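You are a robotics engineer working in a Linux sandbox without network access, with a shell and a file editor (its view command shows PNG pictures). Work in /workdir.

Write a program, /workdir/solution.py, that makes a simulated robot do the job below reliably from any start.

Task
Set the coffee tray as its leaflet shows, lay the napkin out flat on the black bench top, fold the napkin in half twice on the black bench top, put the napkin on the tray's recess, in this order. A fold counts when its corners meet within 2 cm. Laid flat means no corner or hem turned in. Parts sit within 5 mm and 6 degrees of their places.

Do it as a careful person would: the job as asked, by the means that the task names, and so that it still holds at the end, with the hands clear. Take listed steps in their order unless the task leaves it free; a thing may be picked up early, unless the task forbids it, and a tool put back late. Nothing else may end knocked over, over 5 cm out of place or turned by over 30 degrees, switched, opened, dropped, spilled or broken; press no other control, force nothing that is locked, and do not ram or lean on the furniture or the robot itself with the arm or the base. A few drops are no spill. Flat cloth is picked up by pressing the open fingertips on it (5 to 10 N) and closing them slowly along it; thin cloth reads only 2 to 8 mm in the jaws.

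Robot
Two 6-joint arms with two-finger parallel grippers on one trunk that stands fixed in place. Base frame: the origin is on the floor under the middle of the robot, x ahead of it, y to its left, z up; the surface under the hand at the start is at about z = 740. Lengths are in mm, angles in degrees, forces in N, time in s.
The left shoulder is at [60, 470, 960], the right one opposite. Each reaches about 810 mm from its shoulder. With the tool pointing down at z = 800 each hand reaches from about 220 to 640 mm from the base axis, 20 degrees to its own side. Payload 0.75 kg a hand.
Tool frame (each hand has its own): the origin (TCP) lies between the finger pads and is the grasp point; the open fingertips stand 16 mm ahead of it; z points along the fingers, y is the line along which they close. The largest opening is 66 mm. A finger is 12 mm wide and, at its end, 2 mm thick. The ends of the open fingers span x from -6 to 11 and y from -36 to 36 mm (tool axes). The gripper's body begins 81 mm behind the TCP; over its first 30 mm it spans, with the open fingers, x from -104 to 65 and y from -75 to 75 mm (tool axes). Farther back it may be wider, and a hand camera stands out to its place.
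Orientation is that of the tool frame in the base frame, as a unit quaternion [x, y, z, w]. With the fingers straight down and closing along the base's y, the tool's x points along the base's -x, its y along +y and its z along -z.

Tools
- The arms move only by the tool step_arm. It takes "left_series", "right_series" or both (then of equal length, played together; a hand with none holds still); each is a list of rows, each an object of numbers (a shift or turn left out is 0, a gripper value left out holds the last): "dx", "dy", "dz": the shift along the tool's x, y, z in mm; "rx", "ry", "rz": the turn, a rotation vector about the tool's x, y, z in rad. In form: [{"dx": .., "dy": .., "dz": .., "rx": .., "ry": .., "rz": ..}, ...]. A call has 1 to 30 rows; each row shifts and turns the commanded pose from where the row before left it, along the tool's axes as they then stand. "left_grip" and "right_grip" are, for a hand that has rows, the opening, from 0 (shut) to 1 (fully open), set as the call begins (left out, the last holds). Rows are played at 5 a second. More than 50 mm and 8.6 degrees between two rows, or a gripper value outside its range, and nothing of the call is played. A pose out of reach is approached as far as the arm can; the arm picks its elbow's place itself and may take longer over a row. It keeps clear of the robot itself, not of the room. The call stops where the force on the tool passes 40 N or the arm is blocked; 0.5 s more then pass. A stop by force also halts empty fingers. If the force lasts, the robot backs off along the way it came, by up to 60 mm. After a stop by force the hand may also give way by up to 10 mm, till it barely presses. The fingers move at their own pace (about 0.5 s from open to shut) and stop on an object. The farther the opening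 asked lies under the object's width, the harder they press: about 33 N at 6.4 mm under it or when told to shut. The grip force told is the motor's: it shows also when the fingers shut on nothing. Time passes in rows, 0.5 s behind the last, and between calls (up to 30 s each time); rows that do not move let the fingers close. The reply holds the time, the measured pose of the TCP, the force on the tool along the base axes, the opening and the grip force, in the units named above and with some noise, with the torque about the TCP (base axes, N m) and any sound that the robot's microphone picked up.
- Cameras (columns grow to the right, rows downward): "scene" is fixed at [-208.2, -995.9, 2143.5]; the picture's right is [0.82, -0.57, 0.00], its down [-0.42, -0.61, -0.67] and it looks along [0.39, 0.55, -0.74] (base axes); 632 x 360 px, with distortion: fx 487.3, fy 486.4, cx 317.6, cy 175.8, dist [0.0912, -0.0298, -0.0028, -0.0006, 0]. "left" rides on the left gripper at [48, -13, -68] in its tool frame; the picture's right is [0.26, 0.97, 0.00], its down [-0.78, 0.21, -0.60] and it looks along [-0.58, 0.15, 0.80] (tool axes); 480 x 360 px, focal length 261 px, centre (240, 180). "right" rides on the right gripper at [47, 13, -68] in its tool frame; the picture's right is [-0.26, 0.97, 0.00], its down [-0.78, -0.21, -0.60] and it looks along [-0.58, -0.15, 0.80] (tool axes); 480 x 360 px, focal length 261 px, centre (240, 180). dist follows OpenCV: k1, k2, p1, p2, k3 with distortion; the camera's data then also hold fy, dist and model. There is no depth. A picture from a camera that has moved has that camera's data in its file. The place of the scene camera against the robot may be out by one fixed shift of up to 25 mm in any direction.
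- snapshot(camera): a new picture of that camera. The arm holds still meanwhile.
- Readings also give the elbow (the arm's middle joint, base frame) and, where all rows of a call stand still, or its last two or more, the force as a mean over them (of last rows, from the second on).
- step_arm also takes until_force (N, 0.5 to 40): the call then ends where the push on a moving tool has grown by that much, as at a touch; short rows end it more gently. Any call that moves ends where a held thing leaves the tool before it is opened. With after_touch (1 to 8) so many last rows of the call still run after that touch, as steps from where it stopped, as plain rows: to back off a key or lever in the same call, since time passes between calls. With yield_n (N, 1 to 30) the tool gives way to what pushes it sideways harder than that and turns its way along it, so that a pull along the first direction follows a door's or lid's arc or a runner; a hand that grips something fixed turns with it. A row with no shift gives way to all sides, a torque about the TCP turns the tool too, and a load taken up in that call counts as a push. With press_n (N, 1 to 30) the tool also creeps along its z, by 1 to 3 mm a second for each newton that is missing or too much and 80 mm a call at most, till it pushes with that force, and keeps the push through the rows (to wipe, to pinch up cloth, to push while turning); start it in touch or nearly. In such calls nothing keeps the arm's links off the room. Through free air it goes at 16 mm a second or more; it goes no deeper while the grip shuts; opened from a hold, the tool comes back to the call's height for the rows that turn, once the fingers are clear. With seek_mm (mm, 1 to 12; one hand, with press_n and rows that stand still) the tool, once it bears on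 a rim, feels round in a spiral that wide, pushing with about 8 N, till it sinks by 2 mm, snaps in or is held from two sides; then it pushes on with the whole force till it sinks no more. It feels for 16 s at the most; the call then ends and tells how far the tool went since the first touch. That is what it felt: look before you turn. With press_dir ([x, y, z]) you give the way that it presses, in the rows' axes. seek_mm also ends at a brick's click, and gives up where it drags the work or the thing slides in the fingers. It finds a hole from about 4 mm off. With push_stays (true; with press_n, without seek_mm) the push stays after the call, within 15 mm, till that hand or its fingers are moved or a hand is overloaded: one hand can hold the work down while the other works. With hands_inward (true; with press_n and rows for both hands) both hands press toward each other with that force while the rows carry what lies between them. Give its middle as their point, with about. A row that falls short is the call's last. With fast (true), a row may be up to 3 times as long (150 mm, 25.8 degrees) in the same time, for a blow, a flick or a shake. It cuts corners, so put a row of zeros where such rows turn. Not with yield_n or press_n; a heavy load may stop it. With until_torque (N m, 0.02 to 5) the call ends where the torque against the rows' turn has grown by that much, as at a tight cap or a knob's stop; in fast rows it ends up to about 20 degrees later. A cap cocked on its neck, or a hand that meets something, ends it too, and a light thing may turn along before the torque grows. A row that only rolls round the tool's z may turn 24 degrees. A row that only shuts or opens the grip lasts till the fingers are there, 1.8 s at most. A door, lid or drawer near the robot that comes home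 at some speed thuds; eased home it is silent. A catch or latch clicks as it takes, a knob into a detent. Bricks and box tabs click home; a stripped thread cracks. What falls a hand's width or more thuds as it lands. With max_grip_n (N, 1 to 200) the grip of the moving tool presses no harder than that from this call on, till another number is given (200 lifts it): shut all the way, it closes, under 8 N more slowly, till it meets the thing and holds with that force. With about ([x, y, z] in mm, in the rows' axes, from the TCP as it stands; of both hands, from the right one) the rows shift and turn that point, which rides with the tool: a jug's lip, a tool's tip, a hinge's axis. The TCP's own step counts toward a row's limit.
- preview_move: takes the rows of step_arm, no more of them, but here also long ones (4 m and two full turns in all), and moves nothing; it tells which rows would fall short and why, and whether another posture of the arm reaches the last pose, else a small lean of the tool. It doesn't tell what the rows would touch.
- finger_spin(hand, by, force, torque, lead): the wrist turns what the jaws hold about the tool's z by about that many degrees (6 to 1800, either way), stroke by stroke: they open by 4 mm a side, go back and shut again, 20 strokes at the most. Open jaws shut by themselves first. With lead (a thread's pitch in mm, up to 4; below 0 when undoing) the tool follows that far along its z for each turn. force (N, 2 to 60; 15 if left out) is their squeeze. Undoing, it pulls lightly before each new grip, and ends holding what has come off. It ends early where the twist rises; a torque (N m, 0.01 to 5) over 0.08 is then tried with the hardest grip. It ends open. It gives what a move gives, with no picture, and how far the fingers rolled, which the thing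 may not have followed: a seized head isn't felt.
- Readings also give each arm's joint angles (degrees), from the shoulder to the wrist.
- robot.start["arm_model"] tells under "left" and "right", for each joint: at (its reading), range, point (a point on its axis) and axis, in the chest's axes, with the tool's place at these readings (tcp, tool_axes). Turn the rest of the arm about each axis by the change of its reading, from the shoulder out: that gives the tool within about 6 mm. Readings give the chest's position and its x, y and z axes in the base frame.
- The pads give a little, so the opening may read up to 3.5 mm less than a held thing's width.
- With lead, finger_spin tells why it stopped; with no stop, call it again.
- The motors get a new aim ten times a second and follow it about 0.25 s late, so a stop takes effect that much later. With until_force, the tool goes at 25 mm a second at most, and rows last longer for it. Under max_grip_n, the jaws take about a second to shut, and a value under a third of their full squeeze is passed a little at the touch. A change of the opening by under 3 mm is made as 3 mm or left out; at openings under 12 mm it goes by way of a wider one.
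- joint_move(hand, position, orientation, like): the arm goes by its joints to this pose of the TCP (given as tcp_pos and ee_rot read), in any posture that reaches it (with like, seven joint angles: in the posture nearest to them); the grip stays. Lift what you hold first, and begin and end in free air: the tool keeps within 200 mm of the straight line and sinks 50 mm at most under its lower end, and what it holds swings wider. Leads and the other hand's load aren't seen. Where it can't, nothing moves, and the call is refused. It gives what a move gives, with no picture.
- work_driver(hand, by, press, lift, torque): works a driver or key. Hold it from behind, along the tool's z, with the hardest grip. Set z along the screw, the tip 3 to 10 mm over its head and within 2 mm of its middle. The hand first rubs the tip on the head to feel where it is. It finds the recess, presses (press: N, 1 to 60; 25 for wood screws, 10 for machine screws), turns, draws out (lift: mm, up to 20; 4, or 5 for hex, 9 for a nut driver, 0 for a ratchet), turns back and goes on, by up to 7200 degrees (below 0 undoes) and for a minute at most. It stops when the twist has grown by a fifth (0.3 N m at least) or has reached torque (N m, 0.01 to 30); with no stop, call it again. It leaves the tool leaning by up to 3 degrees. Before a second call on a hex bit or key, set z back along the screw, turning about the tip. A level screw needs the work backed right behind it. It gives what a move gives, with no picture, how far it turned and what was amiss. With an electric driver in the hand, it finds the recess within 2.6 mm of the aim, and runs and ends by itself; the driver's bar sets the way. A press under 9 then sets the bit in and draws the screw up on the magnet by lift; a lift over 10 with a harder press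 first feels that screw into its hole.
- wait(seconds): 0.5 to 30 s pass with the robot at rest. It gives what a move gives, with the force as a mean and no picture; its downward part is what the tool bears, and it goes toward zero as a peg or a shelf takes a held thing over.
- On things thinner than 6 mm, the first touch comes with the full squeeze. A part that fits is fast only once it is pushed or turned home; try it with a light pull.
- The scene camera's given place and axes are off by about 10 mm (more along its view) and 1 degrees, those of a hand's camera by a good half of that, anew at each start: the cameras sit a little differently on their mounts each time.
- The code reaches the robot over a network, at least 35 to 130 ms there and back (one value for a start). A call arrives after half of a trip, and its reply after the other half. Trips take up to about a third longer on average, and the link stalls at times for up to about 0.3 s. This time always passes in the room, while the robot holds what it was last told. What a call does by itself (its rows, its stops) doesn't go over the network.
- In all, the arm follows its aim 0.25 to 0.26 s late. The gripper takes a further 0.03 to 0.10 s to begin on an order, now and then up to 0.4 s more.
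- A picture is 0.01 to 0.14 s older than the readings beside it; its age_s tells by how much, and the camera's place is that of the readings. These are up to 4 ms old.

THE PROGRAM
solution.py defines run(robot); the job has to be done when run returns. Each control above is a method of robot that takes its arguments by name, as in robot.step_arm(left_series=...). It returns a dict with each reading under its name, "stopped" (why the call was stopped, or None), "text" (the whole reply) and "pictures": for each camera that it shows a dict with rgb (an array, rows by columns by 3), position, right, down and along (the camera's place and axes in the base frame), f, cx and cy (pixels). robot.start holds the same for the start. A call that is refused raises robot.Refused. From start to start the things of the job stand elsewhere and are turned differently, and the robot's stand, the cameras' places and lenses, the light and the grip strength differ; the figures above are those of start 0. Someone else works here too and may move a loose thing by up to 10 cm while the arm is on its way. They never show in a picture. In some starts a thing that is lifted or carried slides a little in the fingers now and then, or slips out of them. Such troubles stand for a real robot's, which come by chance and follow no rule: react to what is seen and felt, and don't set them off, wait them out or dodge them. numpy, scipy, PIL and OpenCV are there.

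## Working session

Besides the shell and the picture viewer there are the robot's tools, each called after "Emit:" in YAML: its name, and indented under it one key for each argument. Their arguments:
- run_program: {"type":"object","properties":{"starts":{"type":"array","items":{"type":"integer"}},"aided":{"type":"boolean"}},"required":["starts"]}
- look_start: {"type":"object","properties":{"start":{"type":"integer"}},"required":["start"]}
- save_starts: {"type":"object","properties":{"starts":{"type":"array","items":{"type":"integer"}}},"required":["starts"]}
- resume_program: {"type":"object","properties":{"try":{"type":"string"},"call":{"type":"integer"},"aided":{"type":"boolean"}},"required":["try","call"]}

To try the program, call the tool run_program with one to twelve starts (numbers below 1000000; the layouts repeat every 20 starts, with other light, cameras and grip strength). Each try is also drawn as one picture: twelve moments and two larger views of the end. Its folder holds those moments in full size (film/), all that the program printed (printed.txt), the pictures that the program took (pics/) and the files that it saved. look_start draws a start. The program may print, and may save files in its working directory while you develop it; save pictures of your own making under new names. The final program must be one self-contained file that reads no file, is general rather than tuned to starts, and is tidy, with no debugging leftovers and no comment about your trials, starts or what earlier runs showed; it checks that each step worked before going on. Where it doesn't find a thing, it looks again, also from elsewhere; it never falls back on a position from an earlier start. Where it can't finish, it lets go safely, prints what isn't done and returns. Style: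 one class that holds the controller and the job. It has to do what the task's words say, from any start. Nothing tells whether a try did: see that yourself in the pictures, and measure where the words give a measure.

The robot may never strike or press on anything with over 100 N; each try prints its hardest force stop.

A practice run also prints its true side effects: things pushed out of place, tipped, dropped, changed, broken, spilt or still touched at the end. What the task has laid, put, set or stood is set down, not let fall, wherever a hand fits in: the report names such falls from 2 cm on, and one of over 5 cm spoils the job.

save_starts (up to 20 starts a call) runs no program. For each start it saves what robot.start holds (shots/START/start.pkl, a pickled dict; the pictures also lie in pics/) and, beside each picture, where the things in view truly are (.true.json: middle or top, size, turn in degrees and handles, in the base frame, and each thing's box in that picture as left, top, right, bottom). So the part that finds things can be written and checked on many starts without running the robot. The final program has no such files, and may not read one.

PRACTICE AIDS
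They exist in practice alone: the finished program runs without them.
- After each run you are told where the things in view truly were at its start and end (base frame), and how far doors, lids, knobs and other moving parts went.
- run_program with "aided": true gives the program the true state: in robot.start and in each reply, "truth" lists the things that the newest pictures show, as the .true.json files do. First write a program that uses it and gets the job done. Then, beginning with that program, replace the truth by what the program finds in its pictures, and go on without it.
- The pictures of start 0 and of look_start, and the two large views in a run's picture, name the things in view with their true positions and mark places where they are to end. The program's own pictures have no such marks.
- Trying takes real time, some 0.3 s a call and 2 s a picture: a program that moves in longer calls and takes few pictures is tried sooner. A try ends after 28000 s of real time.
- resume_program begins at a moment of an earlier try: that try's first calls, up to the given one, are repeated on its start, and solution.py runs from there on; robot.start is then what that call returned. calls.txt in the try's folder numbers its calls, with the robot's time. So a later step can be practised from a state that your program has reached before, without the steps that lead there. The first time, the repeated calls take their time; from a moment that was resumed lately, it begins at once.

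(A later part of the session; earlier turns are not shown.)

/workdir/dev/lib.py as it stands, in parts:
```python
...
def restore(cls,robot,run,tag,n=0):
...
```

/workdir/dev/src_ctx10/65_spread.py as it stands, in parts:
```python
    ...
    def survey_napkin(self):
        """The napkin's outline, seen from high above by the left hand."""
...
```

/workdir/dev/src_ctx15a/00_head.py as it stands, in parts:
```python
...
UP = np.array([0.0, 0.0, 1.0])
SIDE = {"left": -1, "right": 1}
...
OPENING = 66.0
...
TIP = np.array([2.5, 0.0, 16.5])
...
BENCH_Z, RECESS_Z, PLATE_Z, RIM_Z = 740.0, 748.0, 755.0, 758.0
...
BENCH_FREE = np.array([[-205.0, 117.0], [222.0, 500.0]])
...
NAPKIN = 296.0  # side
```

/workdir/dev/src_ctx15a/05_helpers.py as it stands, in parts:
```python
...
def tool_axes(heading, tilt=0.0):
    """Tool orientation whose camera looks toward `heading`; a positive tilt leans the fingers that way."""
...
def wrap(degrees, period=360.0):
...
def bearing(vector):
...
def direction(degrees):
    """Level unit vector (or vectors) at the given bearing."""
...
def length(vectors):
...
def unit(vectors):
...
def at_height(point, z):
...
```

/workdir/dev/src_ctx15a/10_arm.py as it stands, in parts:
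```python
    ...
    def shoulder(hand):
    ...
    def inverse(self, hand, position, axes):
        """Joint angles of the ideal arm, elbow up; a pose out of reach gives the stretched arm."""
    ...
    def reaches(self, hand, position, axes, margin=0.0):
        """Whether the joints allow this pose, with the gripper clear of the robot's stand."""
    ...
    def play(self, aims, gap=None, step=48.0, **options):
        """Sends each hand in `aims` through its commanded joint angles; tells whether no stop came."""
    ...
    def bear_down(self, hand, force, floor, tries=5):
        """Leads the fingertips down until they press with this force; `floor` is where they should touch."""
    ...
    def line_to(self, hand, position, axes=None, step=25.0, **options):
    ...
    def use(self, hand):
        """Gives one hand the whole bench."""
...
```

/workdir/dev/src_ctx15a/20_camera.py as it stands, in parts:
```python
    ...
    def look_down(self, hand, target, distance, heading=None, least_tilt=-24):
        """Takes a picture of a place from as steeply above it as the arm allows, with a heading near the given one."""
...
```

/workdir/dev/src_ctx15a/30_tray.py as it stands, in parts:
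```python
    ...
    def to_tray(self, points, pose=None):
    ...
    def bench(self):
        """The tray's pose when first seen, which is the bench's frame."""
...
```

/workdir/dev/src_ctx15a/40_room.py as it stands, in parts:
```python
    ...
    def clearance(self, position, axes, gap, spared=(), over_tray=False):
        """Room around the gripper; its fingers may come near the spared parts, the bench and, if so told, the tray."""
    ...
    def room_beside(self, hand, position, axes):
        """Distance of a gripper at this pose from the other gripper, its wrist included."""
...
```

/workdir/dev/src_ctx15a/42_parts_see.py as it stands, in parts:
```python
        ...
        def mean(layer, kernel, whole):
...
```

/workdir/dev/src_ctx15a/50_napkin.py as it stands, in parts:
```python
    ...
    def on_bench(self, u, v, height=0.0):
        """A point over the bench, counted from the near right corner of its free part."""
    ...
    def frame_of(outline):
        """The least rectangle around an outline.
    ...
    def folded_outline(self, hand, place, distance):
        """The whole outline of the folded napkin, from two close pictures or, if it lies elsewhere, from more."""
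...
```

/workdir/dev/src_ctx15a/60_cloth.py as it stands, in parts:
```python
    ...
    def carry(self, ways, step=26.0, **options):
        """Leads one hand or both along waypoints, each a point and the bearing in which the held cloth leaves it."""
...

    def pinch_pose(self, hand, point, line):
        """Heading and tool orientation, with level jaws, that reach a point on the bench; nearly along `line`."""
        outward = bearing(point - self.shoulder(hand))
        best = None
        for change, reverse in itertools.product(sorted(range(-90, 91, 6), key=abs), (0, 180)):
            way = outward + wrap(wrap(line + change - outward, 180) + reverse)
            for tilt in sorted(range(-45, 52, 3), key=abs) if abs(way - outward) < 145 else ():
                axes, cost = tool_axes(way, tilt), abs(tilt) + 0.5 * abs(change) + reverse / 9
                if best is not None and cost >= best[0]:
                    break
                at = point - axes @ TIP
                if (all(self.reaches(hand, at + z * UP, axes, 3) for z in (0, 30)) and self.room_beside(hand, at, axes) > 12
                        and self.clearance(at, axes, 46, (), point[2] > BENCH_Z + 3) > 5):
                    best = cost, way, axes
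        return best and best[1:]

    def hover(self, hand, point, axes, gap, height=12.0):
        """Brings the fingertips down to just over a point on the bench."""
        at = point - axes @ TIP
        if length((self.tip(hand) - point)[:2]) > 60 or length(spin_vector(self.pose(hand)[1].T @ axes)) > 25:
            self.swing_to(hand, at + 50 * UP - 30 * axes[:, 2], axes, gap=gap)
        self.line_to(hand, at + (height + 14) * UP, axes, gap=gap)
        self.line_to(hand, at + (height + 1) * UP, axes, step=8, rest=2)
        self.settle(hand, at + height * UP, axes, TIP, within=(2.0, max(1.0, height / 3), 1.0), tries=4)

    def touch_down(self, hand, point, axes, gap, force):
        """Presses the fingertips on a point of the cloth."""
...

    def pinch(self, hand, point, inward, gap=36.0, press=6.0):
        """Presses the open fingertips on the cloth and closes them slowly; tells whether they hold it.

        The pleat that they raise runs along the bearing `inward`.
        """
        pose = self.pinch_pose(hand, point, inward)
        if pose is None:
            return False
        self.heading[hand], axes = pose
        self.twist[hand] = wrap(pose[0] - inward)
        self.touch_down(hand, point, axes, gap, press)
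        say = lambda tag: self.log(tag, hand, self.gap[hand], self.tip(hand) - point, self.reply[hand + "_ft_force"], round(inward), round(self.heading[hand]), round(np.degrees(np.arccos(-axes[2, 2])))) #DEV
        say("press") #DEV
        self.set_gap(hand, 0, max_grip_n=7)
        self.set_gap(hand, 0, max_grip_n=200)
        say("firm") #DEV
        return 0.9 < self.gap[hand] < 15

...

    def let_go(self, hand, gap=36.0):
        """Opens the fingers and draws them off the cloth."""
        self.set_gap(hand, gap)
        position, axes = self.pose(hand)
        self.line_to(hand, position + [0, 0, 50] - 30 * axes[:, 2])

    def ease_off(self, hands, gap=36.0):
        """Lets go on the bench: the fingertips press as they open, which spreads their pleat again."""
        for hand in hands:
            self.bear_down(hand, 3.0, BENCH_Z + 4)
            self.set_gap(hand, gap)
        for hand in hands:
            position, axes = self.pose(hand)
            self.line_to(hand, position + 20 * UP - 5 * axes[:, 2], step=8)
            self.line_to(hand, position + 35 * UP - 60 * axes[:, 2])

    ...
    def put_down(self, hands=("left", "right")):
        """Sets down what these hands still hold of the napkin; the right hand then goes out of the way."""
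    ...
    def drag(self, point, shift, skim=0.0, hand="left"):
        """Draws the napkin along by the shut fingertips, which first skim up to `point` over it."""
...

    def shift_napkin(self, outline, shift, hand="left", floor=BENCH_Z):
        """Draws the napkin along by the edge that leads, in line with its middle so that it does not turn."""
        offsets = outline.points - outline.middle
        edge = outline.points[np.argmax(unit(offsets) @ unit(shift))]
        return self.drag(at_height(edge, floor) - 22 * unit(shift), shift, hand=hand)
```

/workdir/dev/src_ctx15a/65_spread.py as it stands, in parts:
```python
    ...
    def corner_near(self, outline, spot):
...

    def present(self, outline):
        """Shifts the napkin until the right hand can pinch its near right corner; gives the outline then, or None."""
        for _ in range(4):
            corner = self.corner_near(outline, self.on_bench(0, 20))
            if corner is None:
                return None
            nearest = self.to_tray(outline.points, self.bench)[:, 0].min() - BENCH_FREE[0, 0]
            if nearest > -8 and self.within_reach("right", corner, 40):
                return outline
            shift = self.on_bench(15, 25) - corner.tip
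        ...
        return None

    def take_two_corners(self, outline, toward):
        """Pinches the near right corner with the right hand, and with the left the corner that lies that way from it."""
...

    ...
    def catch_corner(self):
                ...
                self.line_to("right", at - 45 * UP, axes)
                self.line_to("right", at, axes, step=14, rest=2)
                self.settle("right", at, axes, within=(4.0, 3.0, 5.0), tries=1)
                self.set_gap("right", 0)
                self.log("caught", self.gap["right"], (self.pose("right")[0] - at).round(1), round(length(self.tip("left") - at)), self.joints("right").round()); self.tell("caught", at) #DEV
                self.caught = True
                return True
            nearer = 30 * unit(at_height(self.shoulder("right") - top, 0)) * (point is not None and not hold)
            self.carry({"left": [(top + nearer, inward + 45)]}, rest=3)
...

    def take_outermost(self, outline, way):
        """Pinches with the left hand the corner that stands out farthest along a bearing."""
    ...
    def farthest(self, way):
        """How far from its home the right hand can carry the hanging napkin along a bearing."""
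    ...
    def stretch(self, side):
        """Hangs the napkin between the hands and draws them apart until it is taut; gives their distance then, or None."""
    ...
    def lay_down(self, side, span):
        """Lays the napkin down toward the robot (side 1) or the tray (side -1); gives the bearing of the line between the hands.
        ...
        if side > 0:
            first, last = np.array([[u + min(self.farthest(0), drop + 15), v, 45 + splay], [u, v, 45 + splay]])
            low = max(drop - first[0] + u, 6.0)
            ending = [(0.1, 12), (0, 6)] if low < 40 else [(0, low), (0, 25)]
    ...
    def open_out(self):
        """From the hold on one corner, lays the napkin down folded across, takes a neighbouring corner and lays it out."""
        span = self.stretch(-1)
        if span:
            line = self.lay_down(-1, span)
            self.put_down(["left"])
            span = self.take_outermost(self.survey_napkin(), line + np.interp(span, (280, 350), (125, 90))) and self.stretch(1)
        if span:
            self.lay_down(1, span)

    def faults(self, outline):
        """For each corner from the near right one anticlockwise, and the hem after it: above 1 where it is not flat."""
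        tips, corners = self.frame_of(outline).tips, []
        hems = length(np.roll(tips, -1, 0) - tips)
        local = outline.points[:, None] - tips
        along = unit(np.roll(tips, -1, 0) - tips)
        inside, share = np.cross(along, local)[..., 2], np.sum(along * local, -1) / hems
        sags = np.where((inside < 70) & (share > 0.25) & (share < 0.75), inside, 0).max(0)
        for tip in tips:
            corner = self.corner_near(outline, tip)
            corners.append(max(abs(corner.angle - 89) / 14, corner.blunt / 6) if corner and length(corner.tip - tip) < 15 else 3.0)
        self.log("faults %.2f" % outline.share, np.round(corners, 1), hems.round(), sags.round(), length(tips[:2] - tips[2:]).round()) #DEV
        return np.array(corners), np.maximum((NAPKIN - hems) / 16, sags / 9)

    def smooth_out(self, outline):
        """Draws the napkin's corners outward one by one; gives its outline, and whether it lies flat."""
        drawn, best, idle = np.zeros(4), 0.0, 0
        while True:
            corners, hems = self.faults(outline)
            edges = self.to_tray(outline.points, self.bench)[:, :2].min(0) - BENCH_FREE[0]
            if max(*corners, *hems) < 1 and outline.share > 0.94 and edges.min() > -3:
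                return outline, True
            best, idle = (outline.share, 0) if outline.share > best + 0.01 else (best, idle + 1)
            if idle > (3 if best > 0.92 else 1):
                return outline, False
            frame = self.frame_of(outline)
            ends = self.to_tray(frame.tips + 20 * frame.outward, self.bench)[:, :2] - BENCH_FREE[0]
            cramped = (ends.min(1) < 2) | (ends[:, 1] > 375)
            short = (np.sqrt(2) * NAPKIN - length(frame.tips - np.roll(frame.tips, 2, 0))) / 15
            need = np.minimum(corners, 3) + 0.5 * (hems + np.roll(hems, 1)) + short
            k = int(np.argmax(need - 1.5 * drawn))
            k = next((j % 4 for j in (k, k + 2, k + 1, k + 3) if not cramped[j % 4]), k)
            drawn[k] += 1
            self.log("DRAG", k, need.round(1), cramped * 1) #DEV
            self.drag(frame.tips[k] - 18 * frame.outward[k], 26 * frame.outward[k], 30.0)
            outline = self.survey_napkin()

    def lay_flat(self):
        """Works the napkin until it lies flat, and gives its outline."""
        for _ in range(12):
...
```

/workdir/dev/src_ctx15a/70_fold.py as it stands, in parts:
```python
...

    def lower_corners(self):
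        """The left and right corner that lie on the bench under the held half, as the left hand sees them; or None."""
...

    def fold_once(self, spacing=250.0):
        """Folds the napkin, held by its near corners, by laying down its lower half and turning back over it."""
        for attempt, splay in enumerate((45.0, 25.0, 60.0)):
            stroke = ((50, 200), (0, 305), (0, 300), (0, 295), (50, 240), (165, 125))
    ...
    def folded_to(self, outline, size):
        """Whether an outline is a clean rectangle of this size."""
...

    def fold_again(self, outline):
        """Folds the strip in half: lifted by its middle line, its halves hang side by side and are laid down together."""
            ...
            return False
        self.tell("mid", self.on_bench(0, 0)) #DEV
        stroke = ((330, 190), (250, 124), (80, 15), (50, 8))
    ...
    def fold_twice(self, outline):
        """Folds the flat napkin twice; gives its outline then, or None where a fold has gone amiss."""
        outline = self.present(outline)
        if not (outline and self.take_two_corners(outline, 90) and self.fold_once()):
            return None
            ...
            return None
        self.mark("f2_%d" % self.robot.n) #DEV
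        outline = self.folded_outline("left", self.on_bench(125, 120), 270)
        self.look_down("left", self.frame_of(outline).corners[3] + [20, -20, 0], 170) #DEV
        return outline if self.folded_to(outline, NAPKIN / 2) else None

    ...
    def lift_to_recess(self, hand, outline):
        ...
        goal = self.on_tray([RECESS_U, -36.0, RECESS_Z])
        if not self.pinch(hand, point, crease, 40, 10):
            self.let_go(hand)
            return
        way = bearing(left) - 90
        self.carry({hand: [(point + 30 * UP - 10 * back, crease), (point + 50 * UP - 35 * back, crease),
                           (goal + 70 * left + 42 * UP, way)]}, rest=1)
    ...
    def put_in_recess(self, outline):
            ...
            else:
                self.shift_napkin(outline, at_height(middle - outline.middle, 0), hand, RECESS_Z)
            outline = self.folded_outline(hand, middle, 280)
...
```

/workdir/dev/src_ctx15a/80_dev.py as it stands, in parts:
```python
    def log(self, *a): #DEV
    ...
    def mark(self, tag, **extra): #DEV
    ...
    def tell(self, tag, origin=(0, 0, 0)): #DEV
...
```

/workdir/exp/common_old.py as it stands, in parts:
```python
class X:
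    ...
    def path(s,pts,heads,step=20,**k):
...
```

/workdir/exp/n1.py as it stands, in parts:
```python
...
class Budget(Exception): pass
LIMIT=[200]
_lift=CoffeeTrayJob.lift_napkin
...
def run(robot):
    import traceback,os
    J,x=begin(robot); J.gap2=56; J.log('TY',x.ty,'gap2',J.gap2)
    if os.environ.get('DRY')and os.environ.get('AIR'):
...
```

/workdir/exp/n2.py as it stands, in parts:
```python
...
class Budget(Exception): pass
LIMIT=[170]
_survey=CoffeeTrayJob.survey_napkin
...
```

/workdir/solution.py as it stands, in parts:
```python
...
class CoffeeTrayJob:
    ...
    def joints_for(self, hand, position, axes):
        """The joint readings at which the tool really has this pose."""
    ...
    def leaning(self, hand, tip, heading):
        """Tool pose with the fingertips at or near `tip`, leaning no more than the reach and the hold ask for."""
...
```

```bash
cd /workdir; python3 - <<'E'
import re
def sub(f,a,b,n=1):
    s=open(f).read(); assert s.count(a)>=1,(f,a); open(f,'w').write(s.replace(a,b) if n==0 else s.replace(a,b,n))
def between(f,a,b,new):
    s=open(f).read(); i=s.index(a); j=s.index(b,i) if b else len(s); open(f,'w').write(s[:i]+new+s[j:])
C='src/60_cloth.py'
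between(C,'    def pinch_pose','    def hover','''    def pinch_pose(self, hand, point, line, reverses=(0, 180)):
        """Heading and tool orientation, with level jaws, that reach a point on the bench; nearly along `line`."""
        outward = bearing(point - self.shoulder(hand))
        best = None
        for change, reverse in itertools.product(sorted(range(-90, 91, 6), key=abs), reverses):
            aside = wrap(line + change + reverse - outward)
            for tilt in sorted(range(-45, 52, 3), key=abs) if abs(aside) < 145 else ():
                axes, cost = tool_axes(outward + aside, tilt), abs(tilt) + 0.5 * abs(change) + 20 * (abs(aside) > 90)
                if best is not None and cost >= best[0]:
                    break
                at = point - axes @ TIP
                if (all(self.reaches(hand, at + z * UP, axes, 3) for z in (0, 30)) and self.room_beside(hand, at, axes) > 12
                        and self.clearance(at, axes, 46, (), point[2] > BENCH_Z + 3) > 5):
                    best = cost, outward + aside, axes
        return best and best[1:]

''')
between(C,'    def pinch(self','    def let_go','''    def press_on(self, hand, point, inward, gap, press, reverses=(0, 180)):
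        """Presses the open fingertips on the cloth, so that the pleat between them will run along the bearing `inward`."""
        pose = self.pinch_pose(hand, point, inward, reverses)
        if pose is not None:
            self.heading[hand], axes = pose
            self.twist[hand] = wrap(pose[0] - inward)
            self.touch_down(hand, point, axes, gap, press)
            self.log("press", hand, self.gap[hand], self.tip(hand) - point, self.reply[hand + "_ft_force"], round(inward), round(self.heading[hand]), round(np.degrees(np.arccos(-axes[2, 2])))) #DEV
        return pose is not None

    def gather(self, hands):
        """Closes the pressing fingertips slowly, then firmly; tells whether they hold a pleat."""
        for force in (7, 200):
            self.play({hand: [self.inverse(hand, *self.command[hand])] for hand in hands}, gap=0, max_grip_n=force)
        self.log("firm", *[(hand, self.gap[hand]) for hand in hands]) #DEV
        return all(0.9 < self.gap[hand] < 15 for hand in hands)

    def pinch(self, hand, point, inward, gap=36.0, press=6.0):
        return self.press_on(hand, point, inward, gap, press) and self.gather([hand])

    def holds_cloth(self, hand):
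        return 0.15 < self.gap[hand] < 15

''')
sub(C,'''    def ease_off(self, hands, gap=36.0):
        """Lets go on the bench: the fingertips press as they open, which spreads their pleat again."""
        for hand in hands:
            self.bear_down(hand, 3.0, BENCH_Z + 4)''','''    def ease_off(self, hands, gap=36.0, floor=BENCH_Z):
        """Lets go of cloth that lies down: the fingertips press as they open, which spreads their pleat again."""
        for hand in hands:
            self.bear_down(hand, 3.0, floor + 4)''')
between(C,'    def shift_napkin',None,'''    def shift_napkin(self, outline, shift, veer=0.0, hand="left", floor=BENCH_Z):
        """Draws the napkin along by the edge that leads, so far beside its middle that it turns by about `veer`."""
        way, offsets = unit(shift), outline.points - outline.middle
        inertia = 0.146 * outline.share * NAPKIN ** 2
        lever = np.clip(np.radians(veer) * inertia / length(shift), -100, 100)
        aside = np.where(offsets @ way > 0, np.abs(np.cross(offsets, way)[:, 2] - lever), np.inf)
        offset = offsets[aside.argmin()]
        offset = offset - 22 * unit(offset)
        stroke = shift + lever * length(shift) / inertia * np.cross(UP, offset)
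        return self.drag(at_height(outline.middle + offset, floor), stroke, hand=hand)
''')
S='src/65_spread.py'
between(S,'    def present','    def take_two_corners','')
sub(S,'''                self.caught = True
                return True
''','''                self.caught = self.holds_cloth("right")
                if self.caught:
                    return True
                self.line_to("right", at - 55 * UP - 50 * axes[:, 2], axes, gap=OPENING)
''')
sub(S,'''            first, last = np.array([[u + min(self.farthest(0), drop + 15), v, 45 + splay], [u, v, 45 + splay]])
''','''            v = np.clip(330 - span * direction(45 + splay)[1], 25, v)
            first, last = np.array([[u + min(self.farthest(0), drop + 15), v, 45 + splay], [u, v, 45 + splay]])
''')
between(S,'''        span = self.stretch(-1)
        if span:
            line''','    def faults','''        span = self.stretch(-1)
        for again in (False, True):
            if span and (span > 315 or not again):
                line = self.lay_down(-1, span)
                self.put_down(["left"])
                span = self.take_outermost(self.survey_napkin(), line + np.interp(span, (280, 350), (125, 90))) and self.stretch(1)
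        if span:
            self.lay_down(1, span)

''')
between(S,'    def faults','    def lay_flat','''    def faults(self, outline):
        """For each corner from the near right one anticlockwise, and the hem after it: above 1 where it is not flat."""
        tips, corners = self.frame_of(outline).tips, []
        hems = length(np.roll(tips, -1, 0) - tips)
        local = outline.points[:, None] - tips
        along = unit(np.roll(tips, -1, 0) - tips)
        inside, share = np.cross(along, local)[..., 2], np.sum(along * local, -1) / hems
        sags = np.where((inside < 70) & (share > 0.25) & (share < 0.75), inside, 0).max(0)
        for tip in tips:
            corner = self.corner_near(outline, tip)
            corners.append(max(abs(corner.angle - 89) / 18, corner.blunt / 9) if corner and length(corner.tip - tip) < 15 else 2.5)
        self.log("faults %.2f" % outline.share, np.round(corners, 1), hems.round(), sags.round(), length(tips[:2] - tips[2:]).round()) #DEV
        return np.array([corners, np.maximum((NAPKIN - hems) / 19, sags / 10)])

    def smooth_out(self, outline):
        """Draws the napkin's corners outward one by one; gives its outline, and whether it lies flat."""
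        drawn, least = np.zeros(4), np.inf
        while True:
            corners, hems = faults = self.faults(outline)
            least = np.minimum(least, faults)
            edges = self.to_tray(outline.points, self.bench)[:, :2].min(0) - BENCH_FREE[0]
            if least.max() < 1 and faults.max() < 1.3 and outline.share > 0.945 and edges[0] > -12 and edges[1] > -3:
                return outline, True
            if least[1].max() > max(3.7 - 0.37 * drawn.sum(), 1.8) or drawn.sum() > 8:
                return outline, False
            frame = self.frame_of(outline)
            short = (np.sqrt(2) * NAPKIN - length(frame.tips - np.roll(frame.tips, 2, 0))) / 18
            need = np.minimum(corners, 2.5) + 0.5 * (hems + np.roll(hems, 1)) + short
            stroke = np.clip(5 * need.max() + 13, 26, 45)
            ends = self.to_tray(frame.tips + (stroke - 6) * frame.outward, self.bench)[:, :2] - BENCH_FREE[0]
            cramped = (ends[:, 0] < -8) | (ends[:, 1] < 2) | (ends[:, 1] > 380)
            k = int(np.argmax(need - 1.2 * drawn))
            k = next((j % 4 for j in (k, k + 2, k + 1, k + 3) if not cramped[j % 4]), k)
            drawn[k] += 1
            self.log("DRAG", k, need.round(1), cramped * 1, round(stroke)) #DEV
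            self.drag(frame.tips[k] - 16 * frame.outward[k], stroke * frame.outward[k], 30.0)
            outline = self.survey_napkin()

''')
F='src/70_fold.py'
sub(F,'''    def lower_corners''','''    def middle_line(self, outline):
        """The places at which the right and the left hand pinch the line midway between the near and the far hem."""
        frame = self.frame_of(outline)
        deep, across = frame.axes @ (outline.points - frame.middle).T
        hems = [np.polyfit(across[on], deep[on], 1) for side in (-1, 1) for on in [(side * deep > 90) & (np.abs(across) < 120)]]
        middle = np.mean(hems, 0)
        ends = across[np.abs(deep - np.polyval(middle, across)) < 15]
        return np.array([frame.middle + [np.polyval(middle, end), end] @ frame.axes for end in (ends.min() + 30, ends.max() - 30)])

    def present(self, outline, hold_of, goal):
        """Shifts and turns the flat napkin until the right hand reaches its hold; gives the outline then, or None.

        `hold_of` gives an outline's hold and the pleat's bearing there, and `goal` is where the napkin's middle then lies.
        """
        for attempt in range(5):
            point, inward = hold_of(outline)
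            pose = self.pinch_pose("right", point, inward)
            if pose and abs(wrap(pose[0] - inward, 180)) < 7 + 3 * attempt and outline.share > 0.93:
                return outline
            shift, veer = goal - outline.middle, wrap(self.bench[2] - 3 - bearing(self.frame_of(outline).axes[0]))
            self.log("present", shift.round(), round(veer), "%.2f" % outline.share) #DEV
            if outline.share < 0.93 or not self.shift_napkin(outline, shift, veer):
                return None
            outline = self.survey_napkin()
        return None

    def fold_by_middle(self, outline):
        """Folds the napkin in half: lifted by its middle line, its halves hang side by side and are laid down together."""
        def hold_of(outline):
            right, left = self.middle_line(outline)
            return right, bearing(left - right)

        outline = self.present(outline, hold_of, self.on_bench(152, 168))
        if not outline:
            return False
        holds = dict(zip(("right", "left"), self.middle_line(outline)))
        line, spacing = bearing(holds["left"] - holds["right"]), length(holds["left"] - holds["right"]) + 3
        self.use("right")
        self.log("MIDLINE", (np.array(list(holds.values())) - self.on_bench(0, 0))[:, :2].round().tolist()); self.mark("mid%d" % self.robot.n) #DEV
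        if not (all(self.press_on(hand, point, line, 58, 7, reverses=(0,)) for hand, point in holds.items()) and self.gather(SIDE)):
            self.ease_off([hand for hand in SIDE if self.tip(hand)[2] < BENCH_Z + 20], 58)
            return False
        self.tell("held", self.on_bench(0, 0)) #DEV
        stroke = ((255, 165), (215, 124), (65, 15), (40, 8))
        ways = {hand: [(point + 110 * UP, line), (point + 170 * UP, line),
                       *[(self.on_bench(u, 50 + spacing * (hand == "left"), z), 90) for u, z in stroke]] for hand, point in holds.items()}
        self.carry({hand: way[:3] for hand, way in ways.items()}, rest=2)
        self.tell("hang", self.on_bench(0, 0)); self.log("tips", *[(self.tip(h) - self.on_bench(0, 0)).round() for h in holds], *self.gap.values()) #DEV
        self.carry({hand: way[3:] for hand, way in ways.items()}, rest=2)
        self.tell("down", self.on_bench(0, 0)); self.log("tips", *[(self.tip(h) - self.on_bench(0, 0)).round() for h in holds], *self.gap.values()) #DEV
        held = all(map(self.holds_cloth, SIDE))
        for hand in SIDE:
            self.let_go(hand)
        return held

    def lower_corners''')
sub(F,'''    def fold_once(self, spacing=250.0):
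        """Folds the napkin, held by its near corners, by laying down its lower half and turning back over it."""
''','''    def fold_by_corners(self, outline, spacing=250.0):
        """Folds the napkin in half: held by its near corners, it is laid down half way and turned back over itself."""
        def hold_of(outline):
            frame = self.frame_of(outline)
            return frame.tips[0] - 28 * frame.outward[0], bearing(-frame.outward[0])

        outline = self.present(outline, hold_of, self.on_bench(150, 165))
        if not (outline and self.take_two_corners(outline, 90)):
            return False
''')
between(F,'    def fold_again','        self.tell("mid"','''    def fold_again(self, outline, hems):
        """Folds the strip in half by its middle line; its hems lie on the far side (1) or the near one (-1)."""
        frame = self.frame_of(outline)
        point, way = frame.middle + [10 * hems, 3] @ frame.axes, bearing(frame.axes[0])
        if not self.pinch("left", point, way, 57, 7):
            return False
''')
between(F,'''        outline = self.present(outline)
        if not (outline and self.take_two''','        self.mark("f2_','''        by_middle = self.pinch_pose("right", self.on_bench(152, 50), 90) is not None
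        if not (self.fold_by_middle(outline) if by_middle else self.fold_by_corners(outline)):
            return None
        self.put_down()
        self.mark("f1_%d" % self.robot.n) #DEV
        outline = self.folded_outline("left", self.on_bench(105, 170), 350)
        if not (self.folded_to(outline, (NAPKIN / 2, NAPKIN)) and self.fold_again(outline, 1 if by_middle else -1)):
            return None
''')
sub(F,'''        self.look_down("left", self.frame_of(outline).corners[3] + [20, -20, 0], 170) #DEV
''','')
sub(F,'self.shift_napkin(outline, at_height(middle - outline.middle, 0), hand, RECESS_Z)','self.shift_napkin(outline, at_height(middle - outline.middle, 0), 0.0, hand, RECESS_Z)')
sub(F,'''        if not self.pinch(hand, point, crease, 40, 10):
            self.let_go(hand)
            return
        way = bearing(left) - 90
''','''        across = getattr(self, "across_crease", 0); crease += across #DEV
        if not self.pinch(hand, point, crease, 40, 10):
            self.let_go(hand)
            return
        way = bearing(left) - 90
        way += across; self.tell("picked", self.on_bench(0, 0)) #DEV
''')
sub(F,'''step=14, rest=2)
        self.let_go(hand)
''','''step=14, rest=2)
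        self.tell("brought", self.on_bench(0, 0)) #DEV
        self.ease_off([hand], 40, RECESS_Z + 2)
''')
E
grep -n "bench" src/30_tray.py | head; grep -n "within_reach\|take_two_corners\|def pivot" src/*.py; cat dev/go.sh; cat dev/dry.py | head -80
```

```text
13:    def bench(self):
14:        """The tray's pose when first seen, which is the bench's frame."""
43:        """Rough pose of the tray: an oak-coloured rectangle with the dark bench around it."""
src/60_cloth.py:57:    def pivot(self, hand, axes):
src/65_spread.py:14:    def within_reach(self, hand, corner, askew=90.0):
src/65_spread.py:26:            corners = [c for c in corners if self.within_reach(hand, c)]
src/65_spread.py:37:    def take_two_corners(self, outline, toward):
src/65_spread.py:138:        corners = [c for c in self.napkin_corners(outline) if length(c.tip - anchor) > 165 and self.within_reach("left", c)]
src/70_fold.py:84:        if not (outline and self.take_two_corners(outline, 90)):
#!/bin/bash
# go.sh exp/X.py : build and dry-run on a flat napkin
cd /workdir; python3 dev/build.py $1; DRY="048_start7 flat" timeout 500 python3 dev/dry.py 048_start7 158 2>&1 | tail -${2:-4}
"""dry.py RUN CALL : runs solution.py against a crude stand-in (ideal arms, napkin drawn as a still quad) to catch coding errors"""
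import sys,os,runpy,numpy as np,cv2,time; sys.path.insert(0,'/workdir/dev')
from lib import load,Rot
import job
L=load(f'/workdir/runs/{sys.argv[1]}/log.pkl'); N=int(sys.argv[2])
calls=[r for n,k,r in L if n!='note']; first=int(sys.argv[3]) if len(sys.argv)>3 else 0
calls=calls[:N-first+1]
class Dry:
    class Refused(Exception): pass
    def __init__(s):
        s.state=dict(next(r for r in calls[::-1] if 'left_tcp_pos' in r)); s.state.pop('pictures',None); s.start={**calls[0],**s.state}
        s.truth=next((r['truth'] for r in calls[::-1] if any(t['name']=='napkin' for t in r.get('truth') or [])),[])
        s.mount=job.CoffeeTrayJob(type('F',(),{'start':load('/workdir/runs/035_start2/log.pkl')[0][2]})).mount; s.n=0; s.rows=0
    def rep(s,**k): s.n+=1; return {**s.state,'stopped':None,'truth':s.truth,**k}
    def pose(s,h): return np.array(s.state[h+'_tcp_pos'],float),Rot.from_quat(s.state[h+'_ee_rot']).as_matrix()
    def step_arm(s,**kw):
        for h in ('left','right'):
            p,R=s.pose(h)
            for r in kw.get(h+'_series',[]):
                d=np.array([r.get(k,0) for k in('dx','dy','dz')]); w=[r.get(k,0) for k in('rx','ry','rz')]
                assert np.linalg.norm(d)<50.01*(3 if kw.get('fast') else 1) and np.isfinite(d).all(); p=p+R@d; R=R@Rot.from_rotvec(w).as_matrix(); s.rows+=1
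            s.state[h+'_tcp_pos']=p; s.state[h+'_ee_rot']=Rot.from_matrix(R).as_quat(); s.state[h+'_ft_force']=[0,0,float(np.clip(748-(p+16*R[:,2])[2],0,20))*3]; s.state.pop(h+'_mean force',None)
            if h+'_grip' in kw: s.state[h+'_finger_gap']=max(2,66*kw[h+'_grip'])
        return s.rep()
    def joint_move(s,hand,position,orientation,like=None): s.state[hand+'_tcp_pos']=position; s.state[hand+'_ee_rot']=orientation; return s.rep()
    def wait(s,**k): return s.rep()
    def snapshot(s,camera):
        h='left' if camera=='scene' else camera
        p,R=s.pose(h); e=p+R@s.mount[h][0]; A=R@s.mount[h][1]; im=np.full((360,480,3),70,np.uint8)
        for t in s.truth:
            if t['name']=='napkin':
                c=np.array(t['own_corners'],float); c=c if t['lies_open']>0.6 else np.array(t['centre'])+np.array([[-74,-74,0],[74,-74,0],[74,74,0],[-74,74,0]])*[1,2 if t['lies_open']>.35 else 1,1]; c[:,2]=741; l=(c-e)@A; l[:,2]=np.maximum(l[:,2],5); cv2.fillPoly(im,[(l[:,:2]/l[:,2:]*261+[240,180]).astype(np.int32)],(220,110,50))
        s.n+=1; return dict(stopped=None,truth=s.truth,pictures={camera:dict(rgb=im,position=e,right=A[:,0],down=A[:,1],along=A[:,2],f=261,cx=240,cy=180)})
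os.makedirs('/tmp/dry',exist_ok=True); os.chdir('/tmp/dry'); os.system('rm -f /tmp/dry/*'); r=Dry(); t=time.time()
runpy.run_path('/workdir/solution.py')['run'](r); print('dry ok: calls',r.n,'rows',r.rows,'cpu',round(time.time()-t))
```

```bash
cd /workdir; python3 - <<'E'
s=open('exp/n1.py').read()
s=s.replace("J.gap2=56; J.log('TY',x.ty,'gap2',J.gap2)","J.across_crease=90*(int(abs(robot.start['pictures']['scene']['position'][0]))%2); J.log('TY',x.ty,'across',J.across_crease)").replace('LIMIT=[200]','LIMIT=[170]')
open('exp/n1.py','w').write(s)
E
dev/go.sh exp/n1.py; cut -c1-170 /tmp/dry/log.txt | grep -v TRUTH | head -60
```

```text
dry ok: calls 21 rows 98 cpu 1
 325.6 #0 TY -172 across 90
 325.6 #4 CHECKPOINT c4 call 4
 325.6 #4 CHECKPOINT flat4 call 4
 325.6 #4 present [-31.  -5.   0.] 1 0.89
 325.6 #8 CHECKPOINT c8 call 8
 325.6 #8 CHECKPOINT flat8 call 8
 325.6 #8 present [-30.  -5.   0.] 1 0.89
 325.6 #12 CHECKPOINT c12 call 12
 325.6 #12 CHECKPOINT flat12 call 12
 325.6 #12 present [-30.  -5.   0.] 1 0.88
 325.6 #16 CHECKPOINT c16 call 16
 325.6 #16 CHECKPOINT flat16 call 16
 325.6 #16 present [-30.  -5.   0.] 1 0.89
 325.6 #20 CHECKPOINT c20 call 20
 325.6 #20 CHECKPOINT flat20 call 20
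 325.6 #20 present [-30.  -6.   0.] 1 0.89
 325.6 #20 RESULT Traceback (most recent call last):
  File "/workdir/solution.py", line 2204, in run
    try: J.do_napkin(); J.log('RESULT done')
         ~~~~~~~~~~~^^
  File "/workdir/solution.py", line 2099, in do_napkin
    raise self.Trouble("the napkin's folds did not come out")
<run_path>.CoffeeTrayJob.Trouble: the napkin's folds did not come out
```

```bash
cd /workdir; sed -i "s/c=c if t\['lies_open'\]>0.6/c=c.mean(0)+1.05*(c-c.mean(0)) if t['lies_open']>0.6/" dev/dry.py; dev/go.sh exp/n1.py; cut -c1-170 /tmp/dry/log.txt | grep -v TRUTH | head -40; python3 - <<'E'
import sys; sys.path.insert(0,'/workdir/dev')
from lib import *
ns={}; exec(open('/workdir/solution.py').read(),ns)
class R:
    start={}
    def note(s,*a,**k): pass
J,_=restore(ns['CoffeeTrayJob'],R(),'093_start0','c7')
for h,v in (('right',50),('left',290)):
  for u,z in ((160,170),(255,165),(215,124),(65,15),(40,8)):
    p,a=J.leaning(h,J.on_bench(u,v,z),90); print(h,u,z,(p+a@ns['TIP']-J.on_bench(u,v,z)).round(),round(np.degrees(np.arccos(-a[2,2]))),J.joints_for(h,p,a).round())
E
```

```text
dry ok: calls 970 rows 6010 cpu 13
 325.6 #0 TY -172 across 90
 325.6 #4 CHECKPOINT c4 call 4
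 325.6 #4 CHECKPOINT flat4 call 4
 325.6 #5 MIDLINE [[175.0, 58.0], [192.0, 291.0]]
 325.6 #5 CHECKPOINT mid5 call 5
 325.6 #14 press right 58.0 [ 3.62  4.73 -1.56] [0, 0, 23.260139479728878] 86 86 3
 325.6 #19 press left 58.0 [-0.01  1.38  2.29] [0, 0, 13.375501100769952] 86 56 0
 325.6 #21 firm ('left', 2) ('right', 2)
 325.6 #22 tips [262.  53. 164.] [257. 284. 169.] 2 2
 325.6 #23 tips [43. 63. 22.] [ 43. 284.  16.] 2 2
 325.6 #28 CHECKPOINT f1_28 call 28
 325.6 #36 SHAPE [313. 295.] [ 3. 33. 10.  4.] fill 0.910 turn -3 true [286, 287, 292, 295, 409, 411]
 325.6 #42 press left 57.0 [-2.27  4.2  -8.59] [0, 0, 43.68903654671715] -3 -3 0
 325.6 #44 firm ('left', 2)
 325.6 #48 CHECKPOINT f2_48 call 48
 325.6 #56 SHAPE [306. 296.] [ 9. 20.  8. 10.] fill 0.927 turn -5 true [286, 287, 292, 295, 409, 411]
 325.6 #57 OFF [ 42. 288.]
 325.6 #66 press right 40.0 [ 2.54  3.35 -7.07] [0, 0, 41.22314277718067] 85 85 0
 325.6 #68 firm ('right', 2)
 325.6 #88 SHAPE [352. 309.] [34. 25. 42.  1.] fill 0.816 turn -3 true [286, 287, 292, 295, 409, 411]
 325.6 #88 OFF [ 45. 270.]
 325.6 #96 press right 40.0 [  0.26  -1.38 -12.09] [0, 0, 32.68391030553596] 87 87 0
 325.6 #98 firm ('right', 2)
 325.6 #118 SHAPE [354. 308.] [37. 26. 45.  1.] fill 0.809 turn -4 true [286, 287, 292, 295, 409, 411]
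 325.6 #118 OFF [ 44. 270.]
 325.6 #123 press right 40.0 [ -2.39  -3.95 -14.11] [0, 0, 38.798363183672905] 86 86 0
 325.6 #125 firm ('right', 2)
 325.6 #145 SHAPE [354. 308.] [34. 26. 45.  1.] fill 0.810 turn -3 true [286, 287, 292, 295, 409, 411]
 325.6 #145 OFF [ 44. 269.]
 325.6 #150 press right 40.0 [ -2.65  -4.34 -14.14] [0, 0, 38.941549105497415] 87 87 0
 325.6 #152 firm ('right', 2)
 325.6 #172 SHAPE [342. 314.] [29. 31. 38.  1.] fill 0.823 turn 0 true [286, 287, 292, 295, 409, 411]
 325.6 #172 OFF [ 45. 270.]
 325.6 #179 press right 40.0 [ -0.64  -2.   -12.75] [0, 0, 34.72319999056515] 90 90 0
 325.6 #181 firm ('right', 2)
 325.6 #201 SHAPE [343. 307.] [28. 33. 36.  1.] fill 0.843 turn 0 true [286, 287, 292, 295, 409, 411]
 325.6 #206 CHECKPOINT c206 call 206
 325.6 #206 CHECKPOINT flat206 call 206
 325.6 #207 MIDLINE [[174.0, 57.0], [192.0, 291.0]]
 325.6 #207 CHECKPOINT mid207 call 207
right 160 170 [0. 0. 0.] 25 [ 58.  54.  33.   1.  67. -34.]
right 255 165 [0. 0. 0.] 40 [ 52.  56.  34.   0.  48. -41.]
right 215 124 [ 0. -0.  0.] 31 [ 54.  59.  34.   0.  55. -38.]
right 65 15 [0. 0. 0.] 8 [ 65.  66.  35.   1.  70. -27.]
right 40 8 [0. 0. 0.] 6 [ 68.  66.  37.   1.  70. -25.]
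left 160 170 [0. 0. 0.] 0 [ 21.  11. 103.  -2.  69. 109.]
left 255 165 [0. 0. 0.] 0 [ 17.  27.  78.  -2.  77. 106.]
left 215 124 [0. 0. 0.] 0 [ 19.  23.  93.  -2.  66. 107.]
left 65 15 [0. 0. 0.] 0 [ 27.  18. 131.  -2.  33. 115.]
left 40 8 [0. 0. 0.] 0 [ 30.  17. 136.  -2.  30. 118.]
```

```bash
cd /workdir; python3 - <<'E'
def sub(f,a,b):
    s=open(f).read(); assert a in s,(f,a); open(f,'w').write(s.replace(a,b))
C='src/60_cloth.py'
sub(C,'def pinch_pose(self, hand, point, line, reverses=(0, 180)):','def pinch_pose(self, hand, point, line, either_way=True):')
sub(C,'key=abs), reverses):','key=abs), (0, 180)[:1 + either_way]):')
sub(C,'20 * (abs(aside) > 90)','20 * (either_way and abs(aside) > 90)')
sub(C,'press, reverses=(0, 180)):','press, either_way=True):')
sub(C,'inward, reverses)','inward, either_way)')
sub('src/70_fold.py','reverses=(0,)','either_way=False')
E
dev/go.sh exp/n1.py; grep -E 'press|tips' /tmp/dry/log.txt | head -4
```

```text
dry ok: calls 970 rows 6050 cpu 13
 325.6 #14 press right 58.0 [ 3.62  4.73 -1.56] [0, 0, 23.260139479728878] 86 86 3
 325.6 #19 press left 58.0 [-0.02  1.39  2.31] [0, 0, 13.314325262958846] 86 86 0
 325.6 #22 tips [262.  53. 164.] [257. 284. 169.] 2 2
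 325.6 #23 tips [43. 63. 22.] [ 43. 284.  16.] 2 2
```

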